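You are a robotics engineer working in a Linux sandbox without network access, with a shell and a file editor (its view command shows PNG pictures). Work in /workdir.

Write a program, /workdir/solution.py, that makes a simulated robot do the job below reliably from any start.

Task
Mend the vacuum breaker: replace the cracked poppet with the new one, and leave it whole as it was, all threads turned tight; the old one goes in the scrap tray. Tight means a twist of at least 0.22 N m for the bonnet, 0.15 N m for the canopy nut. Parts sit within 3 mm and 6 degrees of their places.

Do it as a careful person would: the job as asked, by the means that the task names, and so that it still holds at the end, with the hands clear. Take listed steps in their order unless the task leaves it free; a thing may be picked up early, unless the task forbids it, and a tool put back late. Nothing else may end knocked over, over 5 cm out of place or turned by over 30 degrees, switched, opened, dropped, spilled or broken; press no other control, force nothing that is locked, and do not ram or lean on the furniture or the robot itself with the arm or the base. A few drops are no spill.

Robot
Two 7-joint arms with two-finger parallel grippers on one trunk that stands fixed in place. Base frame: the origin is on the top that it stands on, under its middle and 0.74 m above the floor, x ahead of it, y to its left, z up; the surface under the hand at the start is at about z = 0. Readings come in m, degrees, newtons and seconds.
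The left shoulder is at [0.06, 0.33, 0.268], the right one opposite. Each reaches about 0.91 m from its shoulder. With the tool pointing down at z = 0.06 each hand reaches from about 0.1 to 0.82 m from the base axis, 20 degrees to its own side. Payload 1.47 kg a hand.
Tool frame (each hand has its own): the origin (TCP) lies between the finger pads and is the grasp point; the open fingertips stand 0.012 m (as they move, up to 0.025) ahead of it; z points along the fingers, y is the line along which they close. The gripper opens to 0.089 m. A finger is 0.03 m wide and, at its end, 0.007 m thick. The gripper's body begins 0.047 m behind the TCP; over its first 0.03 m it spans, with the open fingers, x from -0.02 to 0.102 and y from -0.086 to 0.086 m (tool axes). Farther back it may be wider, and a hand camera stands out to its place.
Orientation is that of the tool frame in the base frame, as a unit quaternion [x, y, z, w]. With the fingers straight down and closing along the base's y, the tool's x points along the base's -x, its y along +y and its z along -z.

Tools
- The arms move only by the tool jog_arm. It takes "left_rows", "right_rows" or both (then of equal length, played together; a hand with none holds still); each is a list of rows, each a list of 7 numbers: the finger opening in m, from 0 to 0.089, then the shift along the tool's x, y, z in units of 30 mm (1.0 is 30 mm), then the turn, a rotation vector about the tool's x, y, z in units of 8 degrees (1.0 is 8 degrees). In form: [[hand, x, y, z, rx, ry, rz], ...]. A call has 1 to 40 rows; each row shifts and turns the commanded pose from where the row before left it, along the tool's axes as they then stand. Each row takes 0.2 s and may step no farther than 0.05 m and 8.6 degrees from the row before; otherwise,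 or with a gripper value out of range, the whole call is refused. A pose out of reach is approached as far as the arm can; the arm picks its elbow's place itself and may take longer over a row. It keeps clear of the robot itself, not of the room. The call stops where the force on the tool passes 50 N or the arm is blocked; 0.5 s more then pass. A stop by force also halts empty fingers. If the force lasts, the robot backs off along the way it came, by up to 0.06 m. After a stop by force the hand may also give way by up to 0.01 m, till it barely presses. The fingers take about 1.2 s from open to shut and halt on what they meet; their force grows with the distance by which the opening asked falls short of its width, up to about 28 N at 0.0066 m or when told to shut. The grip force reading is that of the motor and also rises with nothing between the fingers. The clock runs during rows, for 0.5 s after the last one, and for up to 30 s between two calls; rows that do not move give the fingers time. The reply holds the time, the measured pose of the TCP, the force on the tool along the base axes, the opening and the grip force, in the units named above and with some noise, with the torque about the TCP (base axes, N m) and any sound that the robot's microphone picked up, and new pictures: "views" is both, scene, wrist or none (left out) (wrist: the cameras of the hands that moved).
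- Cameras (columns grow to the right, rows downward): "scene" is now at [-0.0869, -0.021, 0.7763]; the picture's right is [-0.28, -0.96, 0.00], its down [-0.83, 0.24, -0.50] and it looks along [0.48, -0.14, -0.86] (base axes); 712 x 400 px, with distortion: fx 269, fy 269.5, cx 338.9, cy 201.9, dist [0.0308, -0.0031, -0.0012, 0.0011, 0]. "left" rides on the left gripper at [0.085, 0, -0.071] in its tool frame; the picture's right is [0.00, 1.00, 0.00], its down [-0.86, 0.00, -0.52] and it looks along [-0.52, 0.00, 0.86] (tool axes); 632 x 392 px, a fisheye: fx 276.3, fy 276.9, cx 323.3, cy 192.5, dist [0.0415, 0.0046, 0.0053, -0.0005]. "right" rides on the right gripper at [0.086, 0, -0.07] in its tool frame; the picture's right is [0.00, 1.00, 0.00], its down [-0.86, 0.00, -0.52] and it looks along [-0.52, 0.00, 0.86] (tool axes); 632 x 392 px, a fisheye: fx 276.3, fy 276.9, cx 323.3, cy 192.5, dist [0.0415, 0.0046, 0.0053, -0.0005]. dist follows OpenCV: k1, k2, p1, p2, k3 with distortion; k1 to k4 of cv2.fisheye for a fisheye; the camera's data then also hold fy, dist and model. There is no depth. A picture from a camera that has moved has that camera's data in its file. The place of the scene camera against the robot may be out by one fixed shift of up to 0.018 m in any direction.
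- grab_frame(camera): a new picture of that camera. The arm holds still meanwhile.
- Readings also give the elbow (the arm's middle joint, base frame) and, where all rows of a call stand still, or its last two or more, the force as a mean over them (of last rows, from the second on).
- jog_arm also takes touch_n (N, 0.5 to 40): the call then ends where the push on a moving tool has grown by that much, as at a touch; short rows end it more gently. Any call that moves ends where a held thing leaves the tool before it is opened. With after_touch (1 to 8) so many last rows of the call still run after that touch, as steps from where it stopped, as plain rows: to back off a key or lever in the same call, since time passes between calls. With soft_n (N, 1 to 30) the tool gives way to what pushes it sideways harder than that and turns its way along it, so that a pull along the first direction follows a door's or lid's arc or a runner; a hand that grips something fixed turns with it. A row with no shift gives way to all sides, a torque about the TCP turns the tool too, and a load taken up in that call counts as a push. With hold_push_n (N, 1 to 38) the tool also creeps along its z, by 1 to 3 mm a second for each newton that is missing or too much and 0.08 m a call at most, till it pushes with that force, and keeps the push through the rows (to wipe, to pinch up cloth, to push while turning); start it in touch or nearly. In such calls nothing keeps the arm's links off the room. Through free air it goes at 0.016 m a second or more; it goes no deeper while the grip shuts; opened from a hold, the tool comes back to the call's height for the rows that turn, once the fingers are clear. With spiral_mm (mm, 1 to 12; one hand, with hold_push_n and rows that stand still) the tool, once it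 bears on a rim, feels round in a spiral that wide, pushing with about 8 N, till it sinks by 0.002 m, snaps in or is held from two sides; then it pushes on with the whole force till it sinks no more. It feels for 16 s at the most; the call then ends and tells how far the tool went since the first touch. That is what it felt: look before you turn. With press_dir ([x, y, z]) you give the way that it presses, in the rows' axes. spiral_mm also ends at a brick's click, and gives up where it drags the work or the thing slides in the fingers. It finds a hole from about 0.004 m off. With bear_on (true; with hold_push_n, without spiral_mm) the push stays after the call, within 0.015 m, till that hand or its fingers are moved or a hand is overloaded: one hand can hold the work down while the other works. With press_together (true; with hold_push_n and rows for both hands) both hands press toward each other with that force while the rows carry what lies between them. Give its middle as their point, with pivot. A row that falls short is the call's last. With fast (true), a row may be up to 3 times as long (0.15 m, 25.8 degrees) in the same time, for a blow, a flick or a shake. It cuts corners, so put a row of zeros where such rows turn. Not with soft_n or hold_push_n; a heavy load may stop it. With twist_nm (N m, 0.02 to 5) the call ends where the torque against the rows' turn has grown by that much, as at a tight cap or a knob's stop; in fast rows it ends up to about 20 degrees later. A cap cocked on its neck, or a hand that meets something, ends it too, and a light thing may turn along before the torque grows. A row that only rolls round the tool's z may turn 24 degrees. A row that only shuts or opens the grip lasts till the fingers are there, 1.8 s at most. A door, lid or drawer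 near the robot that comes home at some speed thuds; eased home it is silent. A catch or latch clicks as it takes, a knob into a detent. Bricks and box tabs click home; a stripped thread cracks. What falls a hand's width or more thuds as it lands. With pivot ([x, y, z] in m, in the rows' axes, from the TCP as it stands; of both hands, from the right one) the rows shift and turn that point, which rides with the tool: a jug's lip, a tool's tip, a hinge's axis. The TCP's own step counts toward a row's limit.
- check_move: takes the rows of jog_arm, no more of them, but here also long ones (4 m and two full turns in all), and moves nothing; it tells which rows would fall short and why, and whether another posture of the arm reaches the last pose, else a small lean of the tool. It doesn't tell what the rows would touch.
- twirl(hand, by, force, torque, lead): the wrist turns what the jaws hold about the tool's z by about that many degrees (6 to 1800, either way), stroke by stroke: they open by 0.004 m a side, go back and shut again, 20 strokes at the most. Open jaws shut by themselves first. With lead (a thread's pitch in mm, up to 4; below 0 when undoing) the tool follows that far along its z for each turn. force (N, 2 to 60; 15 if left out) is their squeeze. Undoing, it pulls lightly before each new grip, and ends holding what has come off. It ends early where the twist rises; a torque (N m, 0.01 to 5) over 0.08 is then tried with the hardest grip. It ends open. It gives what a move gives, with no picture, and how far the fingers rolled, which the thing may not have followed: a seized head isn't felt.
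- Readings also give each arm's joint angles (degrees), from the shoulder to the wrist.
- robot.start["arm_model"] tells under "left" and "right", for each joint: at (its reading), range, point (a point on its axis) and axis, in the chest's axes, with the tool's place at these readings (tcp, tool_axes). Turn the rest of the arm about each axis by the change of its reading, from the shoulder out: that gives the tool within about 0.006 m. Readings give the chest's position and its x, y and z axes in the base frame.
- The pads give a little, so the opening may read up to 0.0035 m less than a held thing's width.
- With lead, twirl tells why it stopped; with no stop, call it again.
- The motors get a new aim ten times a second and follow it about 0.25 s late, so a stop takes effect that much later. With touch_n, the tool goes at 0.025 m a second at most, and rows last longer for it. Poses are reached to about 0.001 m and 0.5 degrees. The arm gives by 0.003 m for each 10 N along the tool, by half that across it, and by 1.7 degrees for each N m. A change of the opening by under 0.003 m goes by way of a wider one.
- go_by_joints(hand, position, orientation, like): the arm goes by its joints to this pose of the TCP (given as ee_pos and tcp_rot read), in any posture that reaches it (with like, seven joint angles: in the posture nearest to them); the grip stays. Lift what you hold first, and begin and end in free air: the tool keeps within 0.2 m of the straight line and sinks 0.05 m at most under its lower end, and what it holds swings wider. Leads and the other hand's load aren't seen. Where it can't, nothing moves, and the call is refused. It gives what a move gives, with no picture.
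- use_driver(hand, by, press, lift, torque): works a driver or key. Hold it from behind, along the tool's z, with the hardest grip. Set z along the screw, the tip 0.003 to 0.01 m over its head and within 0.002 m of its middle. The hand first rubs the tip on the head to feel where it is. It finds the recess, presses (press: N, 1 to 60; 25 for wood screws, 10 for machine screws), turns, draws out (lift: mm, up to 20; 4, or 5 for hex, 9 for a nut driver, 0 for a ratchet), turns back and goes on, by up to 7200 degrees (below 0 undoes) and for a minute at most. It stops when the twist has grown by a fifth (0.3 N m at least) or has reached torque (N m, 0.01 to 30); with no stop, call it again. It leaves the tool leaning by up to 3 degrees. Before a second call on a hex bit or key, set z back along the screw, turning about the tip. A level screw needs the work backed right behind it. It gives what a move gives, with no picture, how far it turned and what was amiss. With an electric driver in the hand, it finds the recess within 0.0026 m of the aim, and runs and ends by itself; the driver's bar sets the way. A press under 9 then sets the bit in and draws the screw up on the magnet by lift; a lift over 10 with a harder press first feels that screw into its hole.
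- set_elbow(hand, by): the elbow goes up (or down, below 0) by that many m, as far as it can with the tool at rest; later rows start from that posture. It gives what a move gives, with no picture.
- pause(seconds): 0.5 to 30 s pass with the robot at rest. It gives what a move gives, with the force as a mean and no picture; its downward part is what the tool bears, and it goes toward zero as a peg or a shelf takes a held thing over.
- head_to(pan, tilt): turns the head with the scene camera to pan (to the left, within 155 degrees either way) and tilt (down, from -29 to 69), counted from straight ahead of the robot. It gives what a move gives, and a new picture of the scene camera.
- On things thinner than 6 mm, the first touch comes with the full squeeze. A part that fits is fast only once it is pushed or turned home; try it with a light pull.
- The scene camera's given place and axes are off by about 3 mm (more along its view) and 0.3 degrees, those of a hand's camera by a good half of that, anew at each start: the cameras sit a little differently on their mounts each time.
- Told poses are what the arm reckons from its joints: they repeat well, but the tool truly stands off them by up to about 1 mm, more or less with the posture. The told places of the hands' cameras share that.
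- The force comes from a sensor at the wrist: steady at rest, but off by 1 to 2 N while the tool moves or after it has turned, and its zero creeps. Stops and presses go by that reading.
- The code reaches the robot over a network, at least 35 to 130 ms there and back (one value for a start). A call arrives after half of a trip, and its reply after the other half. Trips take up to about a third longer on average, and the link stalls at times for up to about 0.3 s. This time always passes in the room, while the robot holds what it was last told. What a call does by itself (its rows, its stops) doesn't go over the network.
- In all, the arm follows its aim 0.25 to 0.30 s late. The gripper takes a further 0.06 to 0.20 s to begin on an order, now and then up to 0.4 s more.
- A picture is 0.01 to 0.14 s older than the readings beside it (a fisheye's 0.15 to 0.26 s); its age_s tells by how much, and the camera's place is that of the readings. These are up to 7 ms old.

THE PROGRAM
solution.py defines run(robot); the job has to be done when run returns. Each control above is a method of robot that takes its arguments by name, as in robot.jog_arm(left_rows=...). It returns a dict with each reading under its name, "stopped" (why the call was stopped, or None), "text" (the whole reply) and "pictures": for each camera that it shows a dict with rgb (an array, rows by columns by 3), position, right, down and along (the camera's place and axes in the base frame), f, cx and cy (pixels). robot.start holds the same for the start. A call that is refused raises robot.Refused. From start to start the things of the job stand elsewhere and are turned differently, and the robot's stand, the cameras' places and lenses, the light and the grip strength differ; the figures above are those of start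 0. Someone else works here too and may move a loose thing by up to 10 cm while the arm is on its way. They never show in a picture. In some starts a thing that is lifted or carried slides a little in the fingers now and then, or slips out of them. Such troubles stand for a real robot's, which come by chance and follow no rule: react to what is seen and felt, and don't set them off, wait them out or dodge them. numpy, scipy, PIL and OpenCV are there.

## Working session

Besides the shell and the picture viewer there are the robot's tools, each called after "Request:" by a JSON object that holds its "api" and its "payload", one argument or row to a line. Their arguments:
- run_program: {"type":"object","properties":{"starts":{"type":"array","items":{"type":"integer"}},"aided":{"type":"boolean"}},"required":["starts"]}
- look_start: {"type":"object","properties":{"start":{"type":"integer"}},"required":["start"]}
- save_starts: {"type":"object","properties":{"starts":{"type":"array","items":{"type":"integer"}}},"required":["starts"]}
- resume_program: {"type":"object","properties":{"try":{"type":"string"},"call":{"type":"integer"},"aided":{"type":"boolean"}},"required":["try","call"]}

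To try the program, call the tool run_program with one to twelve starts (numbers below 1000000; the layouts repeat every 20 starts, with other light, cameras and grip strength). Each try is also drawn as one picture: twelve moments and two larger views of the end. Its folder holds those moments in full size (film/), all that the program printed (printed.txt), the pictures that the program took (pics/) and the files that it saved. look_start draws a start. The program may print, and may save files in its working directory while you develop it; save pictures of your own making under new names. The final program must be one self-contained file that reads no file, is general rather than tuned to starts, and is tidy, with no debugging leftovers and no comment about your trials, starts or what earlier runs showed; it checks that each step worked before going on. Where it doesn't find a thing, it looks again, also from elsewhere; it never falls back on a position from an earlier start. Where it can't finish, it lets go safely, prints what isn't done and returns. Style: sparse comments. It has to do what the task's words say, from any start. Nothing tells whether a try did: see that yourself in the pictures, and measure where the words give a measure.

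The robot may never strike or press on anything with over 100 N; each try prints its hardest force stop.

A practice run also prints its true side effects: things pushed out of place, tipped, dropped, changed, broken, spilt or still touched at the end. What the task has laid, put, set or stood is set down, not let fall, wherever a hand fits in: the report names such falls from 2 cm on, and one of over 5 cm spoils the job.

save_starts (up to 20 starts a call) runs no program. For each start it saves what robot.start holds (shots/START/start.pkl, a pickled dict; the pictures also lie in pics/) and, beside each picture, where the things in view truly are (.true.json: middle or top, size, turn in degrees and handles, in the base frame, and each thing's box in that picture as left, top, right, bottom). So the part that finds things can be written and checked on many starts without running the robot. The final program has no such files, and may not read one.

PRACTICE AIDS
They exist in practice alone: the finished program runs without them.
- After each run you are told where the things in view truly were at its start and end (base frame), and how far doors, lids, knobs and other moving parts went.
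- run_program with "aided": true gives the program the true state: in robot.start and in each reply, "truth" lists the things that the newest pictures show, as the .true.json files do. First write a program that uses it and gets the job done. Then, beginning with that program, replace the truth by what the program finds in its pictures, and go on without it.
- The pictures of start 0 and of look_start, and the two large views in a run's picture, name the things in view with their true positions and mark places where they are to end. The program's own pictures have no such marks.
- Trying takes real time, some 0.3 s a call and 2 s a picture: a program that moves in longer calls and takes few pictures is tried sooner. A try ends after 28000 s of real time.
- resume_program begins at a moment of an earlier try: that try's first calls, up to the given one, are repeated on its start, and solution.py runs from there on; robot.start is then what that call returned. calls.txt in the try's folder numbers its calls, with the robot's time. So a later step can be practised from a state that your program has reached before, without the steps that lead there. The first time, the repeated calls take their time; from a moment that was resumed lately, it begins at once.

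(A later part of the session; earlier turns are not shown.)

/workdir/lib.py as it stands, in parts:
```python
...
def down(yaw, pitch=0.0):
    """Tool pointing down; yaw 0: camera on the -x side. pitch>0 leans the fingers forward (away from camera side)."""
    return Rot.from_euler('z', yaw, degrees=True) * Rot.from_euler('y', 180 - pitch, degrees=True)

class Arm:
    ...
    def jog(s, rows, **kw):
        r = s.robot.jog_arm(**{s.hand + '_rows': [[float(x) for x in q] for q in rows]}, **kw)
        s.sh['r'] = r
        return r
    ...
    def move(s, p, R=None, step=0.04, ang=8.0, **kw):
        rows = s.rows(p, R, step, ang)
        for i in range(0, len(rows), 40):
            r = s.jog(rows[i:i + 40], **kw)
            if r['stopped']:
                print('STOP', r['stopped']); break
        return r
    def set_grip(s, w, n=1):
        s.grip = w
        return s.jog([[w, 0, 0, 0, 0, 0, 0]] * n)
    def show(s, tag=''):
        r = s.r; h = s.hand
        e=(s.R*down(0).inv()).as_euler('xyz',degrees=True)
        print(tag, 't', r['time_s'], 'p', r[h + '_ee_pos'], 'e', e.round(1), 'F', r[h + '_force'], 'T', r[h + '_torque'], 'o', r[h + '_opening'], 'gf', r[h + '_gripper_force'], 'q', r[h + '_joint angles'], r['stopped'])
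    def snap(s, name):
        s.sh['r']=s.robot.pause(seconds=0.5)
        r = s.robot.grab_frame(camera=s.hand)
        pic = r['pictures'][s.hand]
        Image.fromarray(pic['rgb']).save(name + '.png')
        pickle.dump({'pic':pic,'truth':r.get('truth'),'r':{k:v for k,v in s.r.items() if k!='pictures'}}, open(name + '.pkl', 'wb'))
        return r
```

View /workdir/m.png

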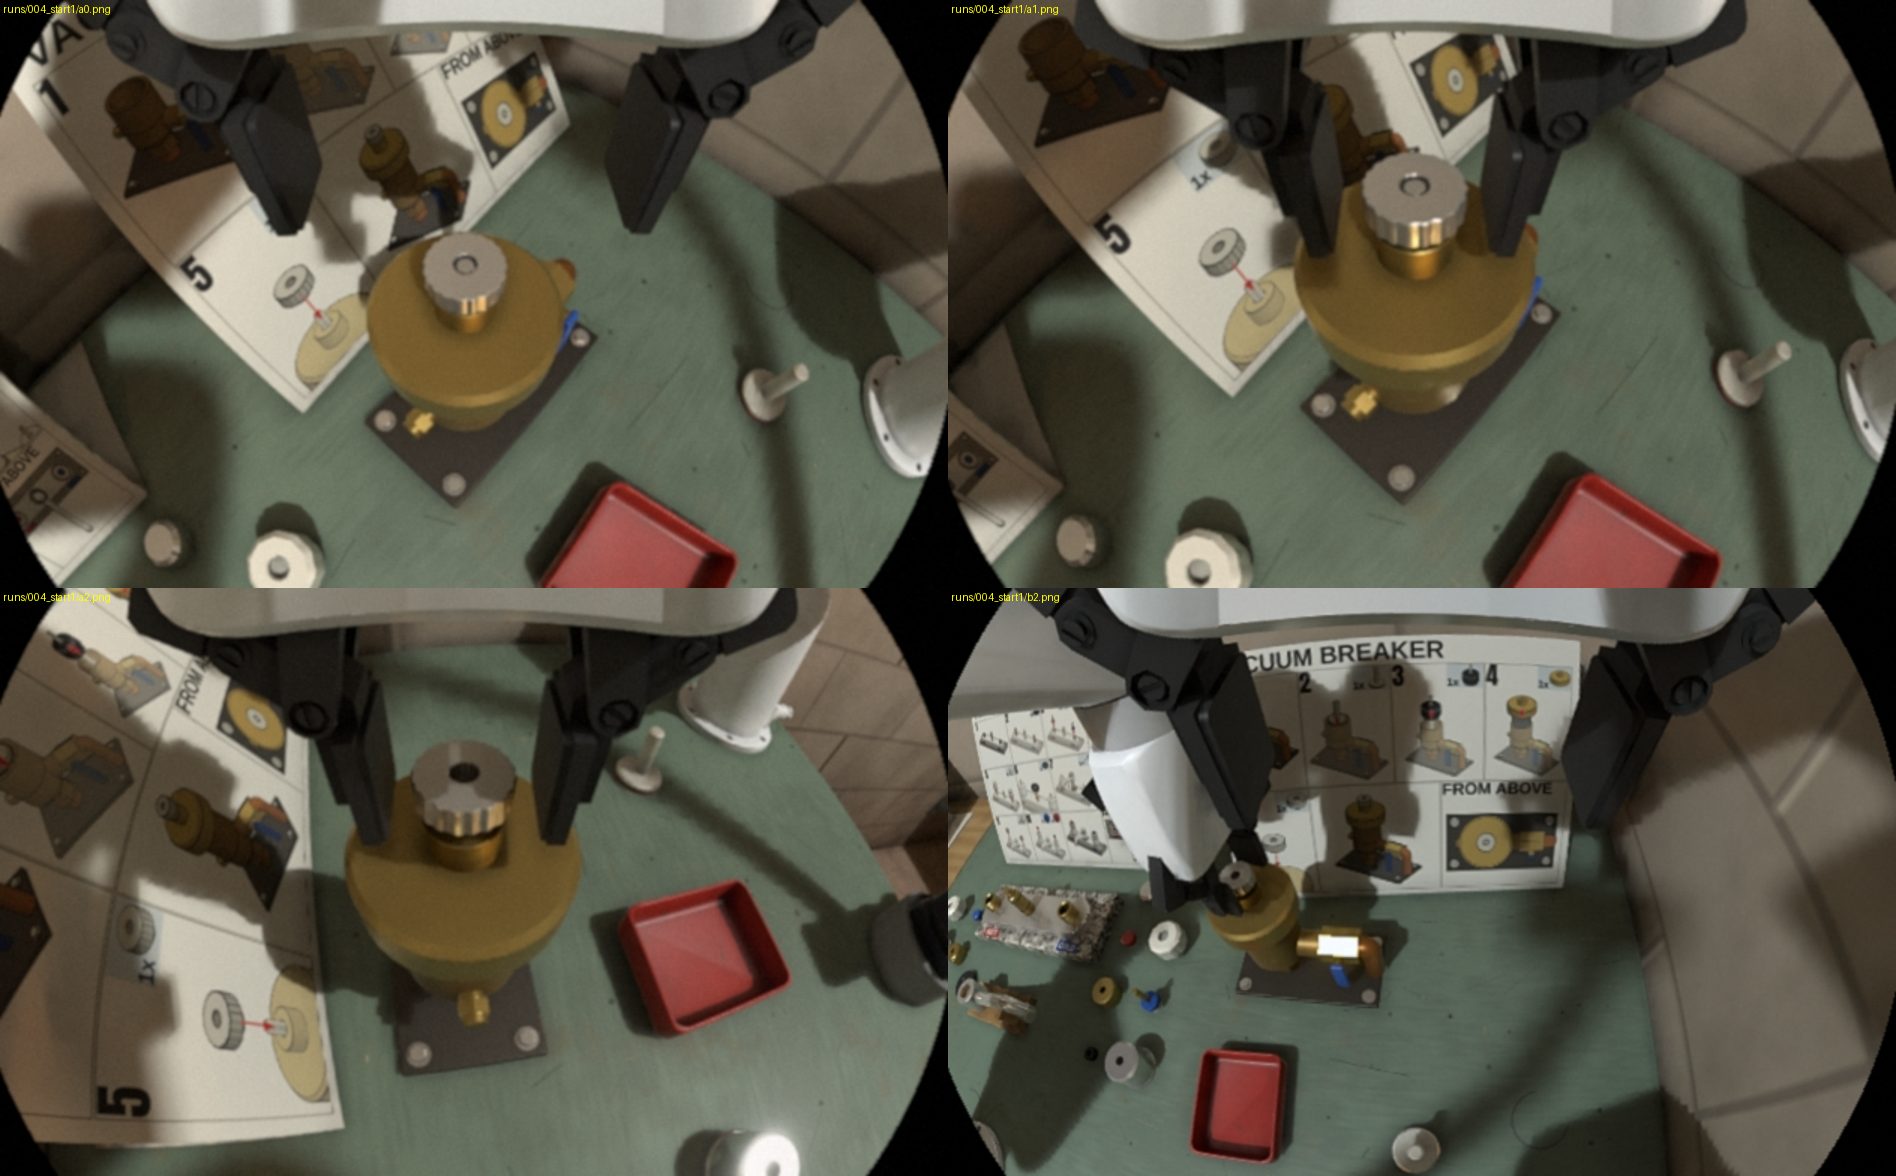

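```bash
cd /workdir; cat runs/004_start1/calls.txt | tail -8; cat >> lib.py <<'E'
def T(r,name):
    for t in r.get('truth') or []:
        if t['name']==name: return t
def extra(r):
    print('   |',[l for l in r['text'].split('\n') if not l.startswith(('left_','right_','chest','head','time_s','hardest','stops'))])
def tr(r):
    for t in r['truth']:
        if any(k in t['name'] for k in('poppet','canopy')) or t['name']=='bonnet': print('    ',list(t.values()))
def tip(w): return 0.012+np.sqrt(0.055**2-(w/2-0.009)**2)-0.042039
E
cat > ex3.py <<'E'
def run(robot):
    sh={'r':robot.pause(seconds=0.5)}
    A=Arm(robot,'left',sh)
    for rows,kw in [([[0.044,0,0,0.003,0,0,-3]],{}),([[0.044,0,0,0.1,0,0,-3]],{}),([[0.044,0,0,0,0,0,-3]],{})]:
        try: print(robot.check_move(left_rows=rows)['text'][-300:])
        except robot.Refused as e: print('ref',e)
    for i in range(4):
        r=sh['r']=robot.twirl(hand='left',by=-1800,lead=-1.25,force=20); A.show('twirl'); extra(r); A.grip=0.0; tr(r)
        if r['left_gripper_force']>5: break
    tr(A.snap('a2'))
E
cat lib.py ex3.py > solution.py
```

```text
9 10.5 s grab_frame
10 11.7 s pause
11 11.7 s grab_frame
12 79.6 s twirl
13 80.6 s pause
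14 80.7 s grab_frame
15 81.8 s pause
16 81.9 s grab_frame
```

Request:
{"api": "resume_program", "payload": {
  "try": "004_start1",
  "call": 16,
  "aided": true
}}

```text
start 1: the program ran to its end; ended at 341 s after 10 calls; force stops 0; side effects: vb nut is still touched; picture: runs/005_start1/film.png
truly, at the start (base frame, m): new poppet middle [0.23, -0.234, 0.029], turned -163.0 degrees; canopy middle [0.42, -0.073, 0.14], turned -90.0 degrees; bonnet middle [0.42, -0.073, 0.139], turned -90.0 degrees; canopy nut middle [0.42, -0.073, 0.167], turned -90.0 degrees; scrap top [0.25, -0.053, 0.004], turned -175.0 degrees; faucet handle middle [0.425, 0.092, 0.017], turned -90.0 degrees; blue cartridge middle [0.345, 0.092, 0.025], turned -90.0 degrees; spout cap middle [0.5, 0.162, 0.01], turned -90.0 degrees; red button middle [0.425, 0.167, 0.008], turned -90.0 degrees; bonnet nut middle [0.345, 0.167, 0.011], turned -90.0 degrees; scrap tray middle [0.25, -0.053, 0.014], turned -175.0 degrees; leaflet middle [0.619, -0.184, 0.133], turned -84.0 degrees; handle flange middle [0.265, 0.092, 0.019], turned -90.0 degrees; seat seal middle [0.265, 0.167, 0.005], turned -90.0 degrees
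truly, at the end (base frame, m): new poppet middle [0.23, -0.234, 0.029], turned -163.0 degrees; canopy middle [0.42, -0.073, 0.146], turned -112.0 degrees; bonnet middle [0.42, -0.073, 0.145], turned -102.0 degrees; canopy nut middle [0.42, -0.072, 0.185], turned 57.0 degrees; scrap top [0.25, -0.053, 0.004], turned -175.0 degrees; faucet handle middle [0.425, 0.092, 0.017], turned -90.0 degrees; leaflet middle [0.619, -0.184, 0.133], turned -84.0 degrees; scrap tray middle [0.25, -0.053, 0.014], turned -175.0 degrees; blue cartridge middle [0.345, 0.092, 0.025], turned -90.0 degrees; handle flange middle [0.265, 0.092, 0.019], turned -90.0 degrees; red button middle [0.425, 0.167, 0.008], turned -90.0 degrees; spout cap middle [0.5, 0.162, 0.01], turned -90.0 degrees; bonnet nut middle [0.345, 0.167, 0.011], turned -90.0 degrees; seat seal middle [0.265, 0.167, 0.005], turned -90.0 degrees
4, 0.029], [0.045, 0.045, 0.058], -163.0, 0, [0.0, 0.058]]
     ['canopy', [0.42, -0.073, 0.14], [0.084, 0.084, 0.038], -90.0, 0, [0.121, 0.159]]
     ['bonnet', [0.42, -0.073, 0.139], [0.056, 0.056, 0.068], -90.0, 0, [0.105, 0.173]]
     ['canopy nut', [0.42, -0.073, 0.174], [0.03, 0.03, 0.015], 67.0, 0, [0.166, 0.181]]
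twirl t 220.3 p [0.4205, -0.0734, 0.1915] e [ -0.6   0.  -68.4] F [0.0, -0.3, 0.5] T [-0.01, 0.0, 0.0] o 0.0441 gf 0.0 q [44.7, 15.5, 3.7, 103.4, -0.4, 61.3, 160.0] None
   | ['fingers rolled: -720.0', 'strokes: 5']
     ['new poppet', [0.23, -0.234, 0.029], [0.045, 0.045, 0.058], -163.0, 0, [0.0, 0.058]]
     ['canopy', [0.42, -0.073, 0.142], [0.084, 0.084, 0.038], -96.0, 0, [0.123, 0.161]]
     ['bonnet', [0.42, -0.073, 0.141], [0.056, 0.056, 0.068], -93.0, 0, [0.107, 0.175]]
     ['canopy nut', [0.42, -0.073, 0.176], [0.03, 0.03, 0.015], 65.0, 0, [0.169, 0.184]]
twirl t 295.2 p [0.4204, -0.0719, 0.1961] e [  0.2  -0.9 -68.5] F [0.1, -0.4, 0.6] T [0.01, 0.01, -0.01] o 0.0441 gf 0.0 q [43.9, 14.3, 4.7, 104.6, -1.2, 60.4, 160.5] None
   | ['fingers rolled: -900.0', 'strokes: 6']
     ['new poppet', [0.23, -0.234, 0.029], [0.045, 0.045, 0.058], -163.0, 0, [0.0, 0.058]]
     ['canopy', [0.42, -0.073, 0.146], [0.084, 0.084, 0.038], 80.0, 0, [0.127, 0.165]]
     ['bonnet', [0.42, -0.073, 0.145], [0.056, 0.056, 0.068], 87.0, 0, [0.111, 0.179]]
     ['canopy nut', [0.42, -0.073, 0.18], [0.03, 0.03, 0.015], -114.0, 0, [0.173, 0.188]]
twirl t 339.7 p [0.4204, -0.0725, 0.2019] e [ -0.3  -0.5 -78.2] F [0.0, -0.8, 0.5] T [0.05, 0.02, -0.01] o 0.0289 gf 27.9 q [42.5, 14.5, 6.1, 103.3, -1.2, 62.0, 150.6] it has come off its thread and is still held
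   | ['fingers rolled: -530.0', 'strokes: 4', 'stopped: it has come off its thread and is still held']
     ['new poppet', [0.23, -0.234, 0.029], [0.045, 0.045, 0.058], -163.0, 0, [0.0, 0.058]]
     ['canopy', [0.42, -0.073, 0.146], [0.084, 0.084, 0.038], -112.0, 0, [0.127, 0.165]]
     ['bonnet', [0.42, -0.073, 0.145], [0.056, 0.056, 0.068], -102.0, 0, [0.111, 0.179]]
     ['canopy nut', [0.42, -0.072, 0.185], [0.03, 0.03, 0.015], 57.0, 1, [0.177, 0.193]]
     ['new poppet', [0.23, -0.234, 0.029], [0.045, 0.045, 0.058], -163.0, 0, [0.0, 0.058]]
     ['canopy', [0.42, -0.073, 0.146], [0.084, 0.084, 0.038], -112.0, 0, [0.127, 0.165]]
     ['bonnet', [0.42, -0.073, 0.145], [0.056, 0.056, 0.068], -102.0, 0, [0.111, 0.179]]
     ['canopy nut', [0.42, -0.072, 0.185], [0.03, 0.03, 0.015], 57.0, 1, [0.177, 0.193]]
```

```bash
cd /workdir; head -c 2500 runs/005_start1/printed.txt; cat runs/005_start1/calls.txt | tail -12
```

```text
every row is in reach
every row is in reach
every row is in reach
twirl t 157.0 p [0.4204, -0.0731, 0.1888] e [ -1.    0.4 -68.2] F [0.1, -0.5, 0.5] T [0.03, 0.01, 0.0] o 0.0441 gf 0.0 q [45.6, 15.9, 2.5, 103.3, 0.1, 61.5, 159.8] None
   | ['fingers rolled: -930.0', 'strokes: 6']
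     ['new poppet', [0.23, -0.234, 0.029], [0.045, 0.045, 0.058], -163.0, 0, [0.0, 0.058]]
     ['canopy', [0.42, -0.073, 0.14], [0.084, 0.084, 0.038], -90.0, 0, [0.121, 0.159]]
     ['bonnet', [0.42, -0.073, 0.139], [0.056, 0.056, 0.068], -90.0, 0, [0.105, 0.173]]
     ['canopy nut', [0.42, -0.073, 0.174], [0.03, 0.03, 0.015], 67.0, 0, [0.166, 0.181]]
twirl t 220.3 p [0.4205, -0.0734, 0.1915] e [ -0.6   0.  -68.4] F [0.0, -0.3, 0.5] T [-0.01, 0.0, 0.0] o 0.0441 gf 0.0 q [44.7, 15.5, 3.7, 103.4, -0.4, 61.3, 160.0] None
   | ['fingers rolled: -720.0', 'strokes: 5']
     ['new poppet', [0.23, -0.234, 0.029], [0.045, 0.045, 0.058], -163.0, 0, [0.0, 0.058]]
     ['canopy', [0.42, -0.073, 0.142], [0.084, 0.084, 0.038], -96.0, 0, [0.123, 0.161]]
     ['bonnet', [0.42, -0.073, 0.141], [0.056, 0.056, 0.068], -93.0, 0, [0.107, 0.175]]
     ['canopy nut', [0.42, -0.073, 0.176], [0.03, 0.03, 0.015], 65.0, 0, [0.169, 0.184]]
twirl t 295.2 p [0.4204, -0.0719, 0.1961] e [  0.2  -0.9 -68.5] F [0.1, -0.4, 0.6] T [0.01, 0.01, -0.01] o 0.0441 gf 0.0 q [43.9, 14.3, 4.7, 104.6, -1.2, 60.4, 160.5] None
   | ['fingers rolled: -900.0', 'strokes: 6']
     ['new poppet', [0.23, -0.234, 0.029], [0.045, 0.045, 0.058], -163.0, 0, [0.0, 0.058]]
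     ['canopy', [0.42, -0.073, 0.146], [0.084, 0.084, 0.038], 80.0, 0, [0.127, 0.165]]
     ['bonnet', [0.42, -0.073, 0.145], [0.056, 0.056, 0.068], 87.0, 0, [0.111, 0.179]]
     ['canopy nut', [0.42, -0.073, 0.18], [0.03, 0.03, 0.015], -114.0, 0, [0.173, 0.188]]
twirl t 339.7 p [0.4204, -0.0725, 0.2019] e [ -0.3  -0.5 -78.2] F [0.0, -0.8, 0.5] T [0.05, 0.02, -0.01] o 0.0289 gf 27.9 q [42.5, 14.5, 6.1, 103.3, -1.2, 62.0, 150.6] it has come off its thread and is still held
   | ['fingers rolled: -530.0', 'strokes: 4', 'stopped: it has come off its thread and is still held']
     ['new poppet', [0.23, -0.234, 0.029], [0.045, 0.045, 0.058], -163.0, 0, [0.0, 0.058]]
     ['canopy', [0.42, -0.073, 0.146], [0.084, 0.084, 0.038], -112.0, 0, [0.127, 0.165]]
     ['bonnet', [0.42, -0.073, 0.145], [0.056, 0.056, 0.068], -102.0, 0, [0.111, 0.179]]
     ['canopy nut', [0.42, -0.072, 0.185], [0.03, 0.03, 0.015], 57.0, 1, [0.177, 0.193]]
     ['new poppet', [0.23, -0.234, 0.029], [015 81.8 s pause
16 81.9 s grab_frame
17 82.9 s pause
18 83.0 s check_move
19 83.0 s check_move
20 83.1 s check_move
21 157.0 s twirl
22 220.3 s twirl
23 295.2 s twirl
24 339.7 s twirl
25 340.8 s pause
26 340.8 s grab_frame
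```

View /workdir/runs/005_start1/a2.png

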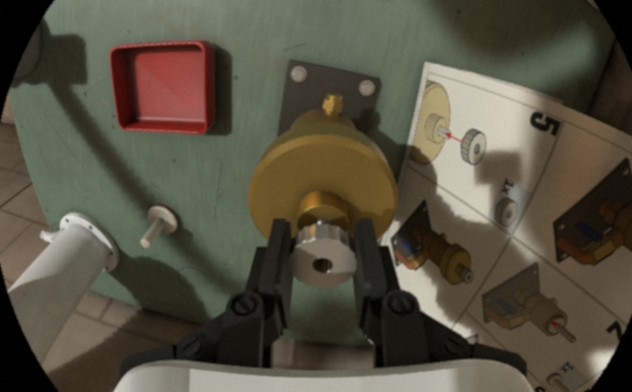

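```bash
cd /workdir; cat >> lib.py <<'E'
import time
T0=time.time()
def brief(A,tag=''):
    r=A.r; h=A.hand
    e=(A.R*down(0).inv()).as_euler('xyz',degrees=True).round(1)
    s=' '.join(f"{t['name'][-6:]}:{t['centre']},{t['yaw']:.0f},{t['tilt']}" for t in r.get('truth',[]) if t['name'] in WATCH)
    print(tag,f"rt{time.time()-T0:.0f} t{r['time_s']}",r[h+'_ee_pos'],e,'F',r[h+'_force'],'T',r[h+'_torque'],'o',r[h+'_opening'],r[h+'_gripper_force'],'q7',r[h+'_joint angles'][6],s,r['stopped'] or '',r.get('sound',''), [l for l in r['text'].split('\n') if not l.startswith(('left','right','chest','head','time_s','hardest','stop'))] or '')
WATCH=('bonnet','canopy nut')
E
cat > ex4.py <<'E'
def run(robot):
    sh={'r':robot.pause(seconds=0.5)}
    A=Arm(robot,'left',sh); A.grip=0.04
    for k in range(4):
        q7=A.r['left_joint angles'][6]
        back=q7+150; n=int(np.ceil(back/24))
        A.jog([[0.04,0,0,0,0,0,back/n/8]]*n); brief(A,'back')
        A.set_grip(0.0); brief(A,'shut')
        for j in range(1 if k<2 else 6):
            n=12 if k<2 else 2
            A.jog([[0,0,0,-0.00125*24/360/0.03,0,0,-3]]*n); brief(A,'turn')
        if k>=2:
            A.jog([[0,0,0,-0.002/0.03,0,0,0]]); brief(A,'pull')
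            A.jog([[0,0,0,0.002/0.03,0,0,0]]); brief(A,'unpull')
        if k<3:
            A.set_grip(0.04); brief(A,'open')
    for j in range(4):
        A.jog([[0,0,0,-0.0015/0.03,0,0,0]]); brief(A,'pull')
    A.snap('a2')
E
cat lib.py ex4.py > solution.py
```

```text
(no output)
```

Request:
{"api": "resume_program", "payload": {
  "try": "004_start1",
  "call": 16,
  "aided": true
}}

```text
start 1: the program ran to its end; ended at 129 s after 36 calls; force stops 0; side effects: vb nut is still touched; picture: runs/006_start1/film.png
truly, at the start (base frame, m): new poppet middle [0.23, -0.234, 0.029], turned -163.0 degrees; canopy middle [0.42, -0.073, 0.14], turned -90.0 degrees; bonnet middle [0.42, -0.073, 0.139], turned -90.0 degrees; canopy nut middle [0.42, -0.073, 0.167], turned -90.0 degrees; scrap top [0.25, -0.053, 0.004], turned -175.0 degrees; faucet handle middle [0.425, 0.092, 0.017], turned -90.0 degrees; blue cartridge middle [0.345, 0.092, 0.025], turned -90.0 degrees; spout cap middle [0.5, 0.162, 0.01], turned -90.0 degrees; red button middle [0.425, 0.167, 0.008], turned -90.0 degrees; bonnet nut middle [0.345, 0.167, 0.011], turned -90.0 degrees; scrap tray middle [0.25, -0.053, 0.014], turned -175.0 degrees; leaflet middle [0.619, -0.184, 0.133], turned -84.0 degrees; handle flange middle [0.265, 0.092, 0.019], turned -90.0 degrees; seat seal middle [0.265, 0.167, 0.005], turned -90.0 degrees
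truly, at the end (base frame, m): new poppet middle [0.23, -0.234, 0.029], turned -163.0 degrees; canopy middle [0.42, -0.073, 0.14], turned -90.0 degrees; bonnet middle [0.42, -0.073, 0.139], turned -90.0 degrees; canopy nut middle [0.42, -0.073, 0.18], turned -73.0 degrees; scrap top [0.25, -0.053, 0.004], turned -175.0 degrees; faucet handle middle [0.425, 0.092, 0.017], turned -90.0 degrees; leaflet middle [0.619, -0.184, 0.133], turned -84.0 degrees; scrap tray middle [0.25, -0.053, 0.014], turned -175.0 degrees; blue cartridge middle [0.345, 0.092, 0.025], turned -90.0 degrees; handle flange middle [0.265, 0.092, 0.019], turned -90.0 degrees; red button middle [0.425, 0.167, 0.008], turned -90.0 degrees; spout cap middle [0.5, 0.162, 0.01], turned -90.0 degrees; bonnet nut middle [0.345, 0.167, 0.011], turned -90.0 degrees; seat seal middle [0.265, 0.167, 0.005], turned -90.0 degrees
 0.0] o 0.0296 28.4 q7 -141.8 bonnet:[0.42, -0.073, 0.139],-90,0 py nut:[0.42, -0.073, 0.173],3,0   
turn rt66 t118.4 [0.4201, -0.0731, 0.1896] [ 0.7  0.3 29.1] F [0.4, -0.6, 0.1] T [-0.02, 0.01, -0.02] o 0.0296 27.8 q7 -95.8 bonnet:[0.42, -0.073, 0.139],-90,0 py nut:[0.42, -0.073, 0.173],50,0   
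turn rt69 t119.3 [0.4202, -0.0732, 0.1897] [ 0.6 -0.5 76.9] F [0.1, -0.8, 0.4] T [-0.04, 0.02, 0.01] o 0.0296 27.5 q7 -49.3 bonnet:[0.42, -0.073, 0.139],-90,0 py nut:[0.42, -0.073, 0.174],98,0   
turn rt70 t120.4 [0.4203, -0.0732, 0.1899] [  0.2  -0.7 125. ] F [0.6, -0.9, 0.7] T [-0.03, 0.04, -0.02] o 0.0293 28.0 q7 -2.8 bonnet:[0.42, -0.073, 0.139],-90,0 py nut:[0.42, -0.073, 0.174],145,0   
turn rt72 t121.3 [0.4201, -0.0732, 0.19] [ -0.4  -0.4 172.9] F [1.0, -0.4, 0.8] T [-0.02, 0.07, 0.01] o 0.0293 27.8 q7 44.0 bonnet:[0.42, -0.073, 0.139],-90,0 py nut:[0.42, -0.073, 0.174],-168,0   
turn rt74 t122.3 [0.4202, -0.0733, 0.1902] [-6.000e-01  1.000e-01 -1.388e+02] F [-0.6, 0.3, 1.0] T [-0.16, -0.05, 0.01] o 0.0293 28.1 q7 91.2 bonnet:[0.42, -0.073, 0.139],-90,0 py nut:[0.42, -0.073, 0.174],-121,0   
turn rt76 t123.2 [0.4203, -0.0732, 0.1904] [ -0.6   0.9 -91.1] F [0.1, -0.3, 0.6] T [-0.03, 0.03, 0.0] o 0.0293 28.1 q7 137.9 bonnet:[0.42, -0.073, 0.139],-90,0 py nut:[0.42, -0.073, 0.174],-73,0   
pull rt77 t124.0 [0.4203, -0.0733, 0.1924] [ -0.6   0.9 -91.3] F [0.3, -0.5, 0.1] T [0.03, 0.05, 0.01] o 0.0293 28.0 q7 137.7 bonnet:[0.42, -0.073, 0.139],-90,0 py nut:[0.42, -0.073, 0.176],-73,0   
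unpull rt78 t124.8 [0.4204, -0.0734, 0.1908] [ -0.6   0.9 -91.3] F [0.2, -0.3, 0.1] T [-0.01, 0.02, 0.01] o 0.0293 27.7 q7 137.7 bonnet:[0.42, -0.073, 0.139],-90,0 py nut:[0.42, -0.073, 0.175],-73,0   
pull rt81 t125.5 [0.4204, -0.0732, 0.1926] [ -0.5   1.  -91.3] F [0.3, -0.5, 0.0] T [0.03, 0.04, 0.0] o 0.0293 27.6 q7 137.7 bonnet:[0.42, -0.073, 0.139],-90,0 py nut:[0.42, -0.073, 0.176],-73,0   
pull rt82 t126.3 [0.4204, -0.073, 0.1933] [ -0.6   0.9 -91.3] F [0.1, -0.5, 0.0] T [0.03, 0.0, 0.01] o 0.0293 27.8 q7 137.7 bonnet:[0.42, -0.073, 0.139],-90,0 py nut:[0.42, -0.073, 0.177],-73,0   
pull rt83 t127.0 [0.4204, -0.0733, 0.1948] [ -0.6   0.9 -91.3] F [0.2, -0.5, 0.1] T [0.01, 0.03, 0.0] o 0.0293 28.0 q7 137.7 bonnet:[0.42, -0.073, 0.139],-90,0 py nut:[0.42, -0.073, 0.179],-73,0   
pull rt85 t127.8 [0.4203, -0.0731, 0.1968] [ -0.6   0.9 -91.3] F [0.1, -0.5, -0.1] T [0.02, 0.03, 0.0] o 0.0293 28.2 q7 137.7 bonnet:[0.42, -0.073, 0.139],-90,0 py nut:[0.42, -0.073, 0.181],-73,0
```

```bash
cd /workdir; cat runs/006_start1/printed.txt
```

```text
back rt6 t85.9 [0.4204, -0.0728, 0.1856] [  0.3   0.5 -18.9] F [0.0, 0.2, -0.1] T [-0.01, 0.0, -0.01] o 0.0402 0.2 q7 -141.3 bonnet:[0.42, -0.073, 0.139],-90,0 py nut:[0.42, -0.073, 0.17],-142,0   
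shut rt8 t87.2 [0.4204, -0.0731, 0.1856] [  0.4   0.5 -19. ] F [0.3, 0.5, -0.2] T [-0.01, 0.02, -0.01] o 0.0296 28.4 q7 -141.3 bonnet:[0.42, -0.073, 0.139],-90,0 py nut:[0.42, -0.073, 0.17],-142,0   
turn rt17 t90.3 [0.4203, -0.0734, 0.1869] [ -0.6   0.6 -90.9] F [-0.2, 0.3, 0.5] T [0.04, 0.05, -0.02] o 0.0296 27.8 q7 138.0 bonnet:[0.42, -0.073, 0.139],-90,0 py nut:[0.42, -0.073, 0.171],146,0   
open rt18 t91.4 [0.4205, -0.0727, 0.187] [ -0.5   0.5 -90.8] F [0.4, -0.5, 0.6] T [0.04, 0.06, 0.01] o 0.0398 0.1 q7 137.9 bonnet:[0.42, -0.073, 0.139],-90,0 py nut:[0.42, -0.073, 0.171],146,0   
back rt21 t94.5 [0.4204, -0.0732, 0.1874] [  0.4   0.6 -18.8] F [0.0, -0.1, -0.4] T [0.01, -0.01, 0.01] o 0.0398 0.0 q7 -141.5 bonnet:[0.42, -0.073, 0.139],-90,0 py nut:[0.42, -0.073, 0.171],146,0   
shut rt24 t95.7 [0.4204, -0.0732, 0.1875] [  0.4   0.6 -18.8] F [0.2, 0.1, 0.0] T [0.03, 0.01, -0.01] o 0.0289 28.4 q7 -141.5 bonnet:[0.42, -0.073, 0.139],-90,0 py nut:[0.42, -0.073, 0.171],146,0   
turn rt33 t98.7 [0.4202, -0.0732, 0.1886] [ -0.5   0.5 -90.5] F [-0.1, -0.3, 0.5] T [-0.1, 0.05, -0.01] o 0.0289 28.3 q7 138.3 bonnet:[0.42, -0.073, 0.139],-90,0 py nut:[0.42, -0.073, 0.172],74,0   
open rt34 t99.8 [0.4202, -0.0732, 0.1885] [ -0.5   0.6 -90.5] F [0.2, -0.5, 0.5] T [0.03, 0.04, 0.01] o 0.0402 0.0 q7 138.3 bonnet:[0.42, -0.073, 0.139],-90,0 py nut:[0.42, -0.073, 0.172],74,0   
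back rt38 t103.0 [0.421, -0.0725, 0.1888] [  0.6   0.6 -19.1] F [-0.3, -0.1, -0.2] T [0.02, -0.05, -0.01] o 0.0402 0.1 q7 -141.3 bonnet:[0.42, -0.073, 0.139],-90,0 py nut:[0.42, -0.073, 0.172],74,0   
shut rt41 t104.7 [0.4204, -0.0733, 0.1886] [  0.6   0.6 -19.1] F [-0.3, -1.1, -0.2] T [0.0, -0.01, -0.02] o 0.0296 27.9 q7 -141.2 bonnet:[0.42, -0.073, 0.139],-90,0 py nut:[0.42, -0.073, 0.172],74,0   
turn rt43 t105.7 [0.4204, -0.0731, 0.1888] [ 0.8  0.2 29.2] F [0.1, -0.4, 0.1] T [-0.03, -0.02, -0.02] o 0.0296 27.8 q7 -95.2 bonnet:[0.42, -0.073, 0.139],-90,0 py nut:[0.42, -0.073, 0.172],122,0   
turn rt46 t106.6 [0.4204, -0.0731, 0.189] [ 0.6 -0.5 76.9] F [0.1, -0.7, 0.5] T [0.05, 0.03, 0.01] o 0.0296 27.9 q7 -49.0 bonnet:[0.42, -0.073, 0.139],-90,0 py nut:[0.42, -0.073, 0.173],170,0   
turn rt49 t107.6 [0.4202, -0.0731, 0.1891] [  0.2  -0.7 125. ] F [0.2, -0.4, 0.9] T [-0.03, 0.19, 0.0] o 0.0296 28.1 q7 -2.5 bonnet:[0.42, -0.073, 0.139],-90,0 py nut:[0.42, -0.073, 0.173],-142,0   
turn rt51 t108.6 [0.42, -0.0731, 0.1894] [ -0.4  -0.4 172.9] F [0.5, -0.3, 0.8] T [-0.23, 0.08, -0.01] o 0.0296 28.1 q7 44.2 bonnet:[0.42, -0.073, 0.139],-90,0 py nut:[0.42, -0.073, 0.173],-94,0   
turn rt53 t109.5 [0.4201, -0.0733, 0.1895] [-7.000e-01  1.000e-01 -1.391e+02] F [0.0, -0.1, 0.8] T [-0.13, -0.01, 0.03] o 0.0296 27.7 q7 91.3 bonnet:[0.42, -0.073, 0.139],-90,0 py nut:[0.42, -0.073, 0.173],-45,0   
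turn rt55 t110.5 [0.4202, -0.0732, 0.1896] [ -0.7   0.6 -91. ] F [0.2, -0.4, 0.9] T [0.06, 0.02, -0.01] o 0.0296 28.1 q7 138.1 bonnet:[0.42, -0.073, 0.139],-90,0 py nut:[0.42, -0.073, 0.173],3,0   
pull rt57 t111.2 [0.4202, -0.0732, 0.1897] [ -0.7   0.6 -91. ] F [1.3, -1.8, -3.6] T [-0.01, -0.01, 0.03] o 0.0296 28.1 q7 138.0 bonnet:[0.42, -0.073, 0.139],-90,0 py nut:[0.42, -0.073, 0.173],3,0   
unpull rt58 t112.0 [0.4202, -0.0732, 0.1896] [ -0.7   0.6 -91. ] F [-0.1, -0.1, -0.2] T [0.02, 0.03, 0.03] o 0.0296 28.2 q7 138.0 bonnet:[0.42, -0.073, 0.139],-90,0 py nut:[0.42, -0.073, 0.173],3,0   
open rt60 t113.1 [0.4203, -0.0733, 0.1897] [ -0.7   0.6 -91. ] F [0.2, -0.3, 0.7] T [-0.01, 0.03, 0.01] o 0.0398 0.1 q7 138.0 bonnet:[0.42, -0.073, 0.139],-90,0 py nut:[0.42, -0.073, 0.173],3,0   
back rt63 t116.1 [0.4203, -0.0727, 0.1896] [  0.5   0.7 -19.4] F [-0.4, 0.0, -0.5] T [0.0, -0.06, 0.0] o 0.0398 0.2 q7 -142.4 bonnet:[0.42, -0.073, 0.139],-90,0 py nut:[0.42, -0.073, 0.173],3,0   
shut rt64 t117.4 [0.42, -0.073, 0.1895] [  0.5   0.7 -18.9] F [0.0, -0.6, -0.3] T [-0.01, -0.01, 0.0] o 0.0296 28.4 q7 -141.8 bonnet:[0.42, -0.073, 0.139],-90,0 py nut:[0.42, -0.073, 0.173],3,0   
turn rt66 t118.4 [0.4201, -0.0731, 0.1896] [ 0.7  0.3 29.1] F [0.4, -0.6, 0.1] T [-0.02, 0.01, -0.02] o 0.0296 27.8 q7 -95.8 bonnet:[0.42, -0.073, 0.139],-90,0 py nut:[0.42, -0.073, 0.173],50,0   
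turn rt69 t119.3 [0.4202, -0.0732, 0.1897] [ 0.6 -0.5 76.9] F [0.1, -0.8, 0.4] T [-0.04, 0.02, 0.01] o 0.0296 27.5 q7 -49.3 bonnet:[0.42, -0.073, 0.139],-90,0 py nut:[0.42, -0.073, 0.174],98,0   
turn rt70 t120.4 [0.4203, -0.0732, 0.1899] [  0.2  -0.7 125. ] F [0.6, -0.9, 0.7] T [-0.03, 0.04, -0.02] o 0.0293 28.0 q7 -2.8 bonnet:[0.42, -0.073, 0.139],-90,0 py nut:[0.42, -0.073, 0.174],145,0   
turn rt72 t121.3 [0.4201, -0.0732, 0.19] [ -0.4  -0.4 172.9] F [1.0, -0.4, 0.8] T [-0.02, 0.07, 0.01] o 0.0293 27.8 q7 44.0 bonnet:[0.42, -0.073, 0.139],-90,0 py nut:[0.42, -0.073, 0.174],-168,0   
turn rt74 t122.3 [0.4202, -0.0733, 0.1902] [-6.000e-01  1.000e-01 -1.388e+02] F [-0.6, 0.3, 1.0] T [-0.16, -0.05, 0.01] o 0.0293 28.1 q7 91.2 bonnet:[0.42, -0.073, 0.139],-90,0 py nut:[0.42, -0.073, 0.174],-121,0   
turn rt76 t123.2 [0.4203, -0.0732, 0.1904] [ -0.6   0.9 -91.1] F [0.1, -0.3, 0.6] T [-0.03, 0.03, 0.0] o 0.0293 28.1 q7 137.9 bonnet:[0.42, -0.073, 0.139],-90,0 py nut:[0.42, -0.073, 0.174],-73,0   
pull rt77 t124.0 [0.4203, -0.0733, 0.1924] [ -0.6   0.9 -91.3] F [0.3, -0.5, 0.1] T [0.03, 0.05, 0.01] o 0.0293 28.0 q7 137.7 bonnet:[0.42, -0.073, 0.139],-90,0 py nut:[0.42, -0.073, 0.176],-73,0   
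unpull rt78 t124.8 [0.4204, -0.0734, 0.1908] [ -0.6   0.9 -91.3] F [0.2, -0.3, 0.1] T [-0.01, 0.02, 0.01] o 0.0293 27.7 q7 137.7 bonnet:[0.42, -0.073, 0.139],-90,0 py nut:[0.42, -0.073, 0.175],-73,0   
pull rt81 t125.5 [0.4204, -0.0732, 0.1926] [ -0.5   1.  -91.3] F [0.3, -0.5, 0.0] T [0.03, 0.04, 0.0] o 0.0293 27.6 q7 137.7 bonnet:[0.42, -0.073, 0.139],-90,0 py nut:[0.42, -0.073, 0.176],-73,0   
pull rt82 t126.3 [0.4204, -0.073, 0.1933] [ -0.6   0.9 -91.3] F [0.1, -0.5, 0.0] T [0.03, 0.0, 0.01] o 0.0293 27.8 q7 137.7 bonnet:[0.42, -0.073, 0.139],-90,0 py nut:[0.42, -0.073, 0.177],-73,0   
pull rt83 t127.0 [0.4204, -0.0733, 0.1948] [ -0.6   0.9 -91.3] F [0.2, -0.5, 0.1] T [0.01, 0.03, 0.0] o 0.0293 28.0 q7 137.7 bonnet:[0.42, -0.073, 0.139],-90,0 py nut:[0.42, -0.073, 0.179],-73,0   
pull rt85 t127.8 [0.4203, -0.0731, 0.1968] [ -0.6   0.9 -91.3] F [0.1, -0.5, -0.1] T [0.02, 0.03, 0.0] o 0.0293 28.2 q7 137.7 bonnet:[0.42, -0.073, 0.139],-90,0 py nut:[0.42, -0.073, 0.181],-73,0   
```

```bash
cd /workdir; cat > kin.py <<'E'
import numpy as np
from scipy.spatial.transform import Rotation as Rot
class Chain:
    def __init__(self, start, hand):
        m = start['arm_model'][hand]
        origin, axes = np.array(start['chest position']), np.array(start['chest axes'])
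        self.q0 = np.radians(m['at'])
        self.lo, self.hi = np.radians(m['range']).T
        self.points = origin + np.array(m['point']) @ axes
        self.axes = np.array(m['axis']) @ axes
        self.tcp = origin + np.array(m['tcp']) @ axes
        self.tool = (np.array(m['tool_axes']) @ axes).T
    def forward(self, q):
        R, t = np.eye(3), np.zeros(3)
        points, axes = [], []
        turns = Rot.from_rotvec(self.axes * (q - self.q0)[:, None]).as_matrix()
        for p, a, T in zip(self.points, self.axes, turns):
            points.append(R @ p + t); axes.append(R @ a)
            R, t = R @ T, R @ (p - T @ p) + t
        return R @ self.tcp + t, R @ self.tool, np.array(points), np.array(axes)
E
python3 -c "
from kin import *; import pickle
np.set_printoptions(precision=3,suppress=True,linewidth=150)
for i in (0,1):
    s=pickle.load(open(f'shots/{i}/start.pkl','rb'))
    c=Chain(s,'right')
    for q in ([14.4, -39.8, 3.3, 128.6, 2.8, 87.7, -167.2],[22.6, -37.6, 15.5, 164.5, 11.4, 53.0, -152.2],[19.9, -53.5, 26.9, 156.4, 11.1, 75.0, -118.9],[8.0, -59.0, 30.3, 169.0, 27.6, 68.6, -75.9],[16.6, -37.6, 3.2, 125.2, 2.0, 92.4, -160.9],[0,0,0,90,0,90,0],[0,-10,0,40,0,120,0]):
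        p,R,P,A=c.forward(np.radians(q)); print(p,R[:,2],R[:,0],'elbow',P[3],A[3],P[3]-0.13*A[3],'wrist',P[4])
    c=Chain(s,'left'); p,R,P,A=c.forward(np.radians([0,0,0,90,0,90,0])); print(p,R,P,A)
" | head -32
cat > ex5.py <<'E'
WATCH=('bonnet','canopy nut','canopy','cracked poppet')
class Arm2(Arm):
    def __init__(s,*a):
        super().__init__(*a); s.sync()
    def sync(s):
        s.cp=np.array(s.r[s.hand + '_ee_pos'], float); s.cR=Rot.from_quat(s.r[s.hand + '_tcp_rot'])
    def jog(s, rows, **kw):
        r=super().jog(rows,**kw)
        for q in rows:
            s.cp=s.cp+s.cR.apply(np.array(q[1:4],float)*0.03); s.cR=s.cR*Rot.from_rotvec(np.radians(np.array(q[4:7],float)*8))
        s.grip=rows[-1][0]
        if r['stopped'] or 'hold_push_n' in kw: s.sync()
        return r
    def rows(s, p, R=None, step=0.04, ang=8.0):
        p0, R0 = s.cp, s.cR
        R = R0 if R is None else R
        rv = (R0.inv() * R).as_rotvec()
        d = np.asarray(p, float) - p0
        n = int(max(1, np.ceil(np.linalg.norm(d) / step), np.ceil(np.degrees(np.linalg.norm(rv)) / ang)))
        return [[s.grip, *((R0 * Rot.from_rotvec(rv * i / n)).inv().apply(d / n) / 0.03), *(np.degrees(rv) / n / 8)] for i in range(n)]
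    def roll(s,deg,lead=0,**kw):
        n=int(np.ceil(abs(deg)/kw.pop('per',24)))
        return s.jog([[s.grip,0,0,-lead*deg/n/360/0.03,0,0,-deg/n/8]]*n,**kw)
    def q7(s): return s.r[s.hand+'_joint angles'][6]
    def dz(s,d,**kw): return s.move(s.cp+[0,0,d],**kw)
E
cat ex5.py >> lib.py
cat > ex6.py <<'E'
def run(robot):
    global WATCH
    sh={'r':robot.pause(seconds=1)}
    A=Arm2(robot,'left',sh); A.grip=0.0
    B=Arm2(robot,'right',sh)
    x,y=0.4203,-0.0732
    A.dz(0.03,step=0.01); A.snap('nut_held')
    A.roll(-110)
    R=down(150)
    A.move([0.16,0.08,0.23],R); A.move([0.16,0.08,0.035],R); brief(A,'over')
    A.dz(-0.03,step=0.002,touch_n=3); brief(A,'touch')
    A.set_grip(0.045); brief(A,'open'); A.snap('nut_t0'); A.dz(0.05); A.snap('nut_t1')
    A.move([0.16,0.08,0.22],R); R=down(130); A.move([x,y,0.22],R); A.snap('canopy0')
    A.move([x,y,0.171],R,step=0.01); A.snap('canopy1'); A.set_grip(0); brief(A,'shut'); A.snap('canopy2')
    A.dz(0.07,step=0.008); brief(A,'lift'); A.snap('canopy_held')
    R=down(120)
    A.move([0.13,-0.12,0.24],R); A.move([0.13,-0.12,0.06],R); brief(A,'over')
    A.dz(-0.03,step=0.002,touch_n=3); brief(A,'touch')
    A.set_grip(0.045); brief(A,'open'); A.snap('can_t0'); A.dz(0.05); A.snap('can_t1')
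    A.grip=0.075
    A.move([0.13,-0.12,0.22],R); R=down(130); A.move([x,y,0.22],R); A.snap('bonnet0')
    A.roll(140); A.move([x,y+0.06,0.22],down(-90)); A.move([x,y+0.04,0.15],down(-90,30)); A.snap('bonnet_side');brief(A,'side')
    A.move([x,y+0.06,0.22],down(-90)); A.move([x,y,0.19],down(-90)); A.snap('bonnet1'); brief(A,'')
E
cat lib.py ex6.py > solution.py; tail -3 runs/006_start1/calls.txt
```

```text
[ 0.328 -0.232  0.369] [ 0.054  0.029 -0.998] [-0.996 -0.072 -0.056] elbow [-0.083 -0.364  0.527] [-0.291  0.956 -0.037] [-0.046 -0.488  0.531] wrist [ 0.242 -0.261  0.611]
[ 0.267 -0.174  0.136] [-0.002 -0.008 -1.   ] [-1.    -0.004  0.002] elbow [-0.073 -0.37   0.531] [-0.566  0.808 -0.163] [ 0.    -0.475  0.552] wrist [ 0.201 -0.208  0.384]
[ 0.23  -0.171  0.218] [ 0.099 -0.156 -0.983] [-0.879  0.45  -0.16 ] elbow [-0.143 -0.378  0.48 ] [-0.557  0.747 -0.364] [-0.071 -0.475  0.527] wrist [ 0.142 -0.175  0.461]
[ 0.23  -0.199  0.15 ] [ 0.001 -0.001 -1.   ] [ 0.002  1.    -0.001] elbow [-0.169 -0.335  0.458] [-0.378  0.819 -0.432] [-0.12  -0.442  0.514] wrist [ 0.156 -0.218  0.397]
[ 0.318 -0.227  0.377] [-0.001  0.001 -1.   ] [-1.    -0.002  0.001] elbow [-0.072 -0.366  0.532] [-0.328  0.944 -0.034] [-0.03  -0.489  0.537] wrist [ 0.247 -0.252  0.624]
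[ 0.531 -0.33   0.392] [-0.  0. -1.] [ 1.  0. -0.] elbow [ 0.112 -0.33   0.561] [-0.  1. -0.] [ 0.113 -0.46   0.561] wrist [ 0.455 -0.33   0.639]
[ 0.354 -0.33   0.725] [ 0.5    0.    -0.866] [0.866 0.    0.5  ] elbow [ 0.061 -0.33   0.566] [-0.  1. -0.] [ 0.061 -0.46   0.566] wrist [ 0.165 -0.33   0.901]
[0.531 0.33  0.392] [[ 1. -0. -0.]
 [-0. -1.  0.]
 [-0. -0. -1.]] [[0.06  0.33  0.268]
 [0.06  0.33  0.268]
 [0.06  0.33  0.561]
 [0.113 0.33  0.561]
 [0.455 0.33  0.639]
 [0.455 0.33  0.639]
 [0.531 0.33  0.542]] [[ 0.  0. -1.]
 [ 0.  1.  0.]
 [-0.  0. -1.]
 [ 0.  1. -0.]
 [-1.  0.  0.]
 [ 0.  1.  0.]
 [ 0. -0.  1.]]
[ 0.327 -0.232  0.369] [ 0.054  0.029 -0.998] [-0.996 -0.072 -0.056] elbow [-0.084 -0.364  0.527] [-0.291  0.956 -0.037] [-0.046 -0.488  0.531] wrist [ 0.242 -0.261  0.611]
[ 0.267 -0.174  0.136] [-0.002 -0.008 -1.   ] [-1.    -0.004  0.002] elbow [-0.074 -0.37   0.531] [-0.566  0.808 -0.163] [-0.    -0.475  0.552] wrist [ 0.201 -0.208  0.384]
[ 0.23  -0.171  0.218] [ 0.099 -0.156 -0.983] [-0.879  0.45  -0.16 ] elbow [-0.144 -0.378  0.48 ] [-0.556  0.747 -0.364] [-0.071 -0.475  0.527] wrist [ 0.142 -0.175  0.461]
[ 0.23 -0.2   0.15] [ 0.001 -0.001 -1.   ] [ 0.003  1.    -0.001] elbow [-0.17  -0.335  0.458] [-0.377  0.819 -0.433] [-0.121 -0.442  0.514] wrist [ 0.156 -0.218  0.397]
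[ 0.318 -0.227  0.377] [-0.001  0.    -1.   ] [-1.    -0.002  0.001] elbow [-0.073 -0.366  0.532] [-0.328  0.944 -0.034] [-0.03  -0.489  0.537] wrist [ 0.247 -0.252  0.624]
[ 0.531 -0.33   0.392] [-0. -0. -1.] [ 1. -0. -0.] elbow [ 0.112 -0.33   0.561] [0. 1. 0.] [ 0.112 -0.46   0.561] wrist [ 0.455 -0.33   0.639]
[ 0.354 -0.33   0.725] [ 0.5   -0.    -0.866] [ 0.866 -0.     0.5  ] elbow [ 0.061 -0.33   0.566] [ 0.  1. -0.] [ 0.061 -0.46   0.566] wrist [ 0.165 -0.33   0.901]
[0.531 0.33  0.392] [[ 1. -0.  0.]
 [-0. -1.  0.]
 [ 0. -0. -1.]] [[0.06  0.33  0.268]
50 127.8 s jog_arm
51 128.8 s pause
52 128.9 s grab_frame
```

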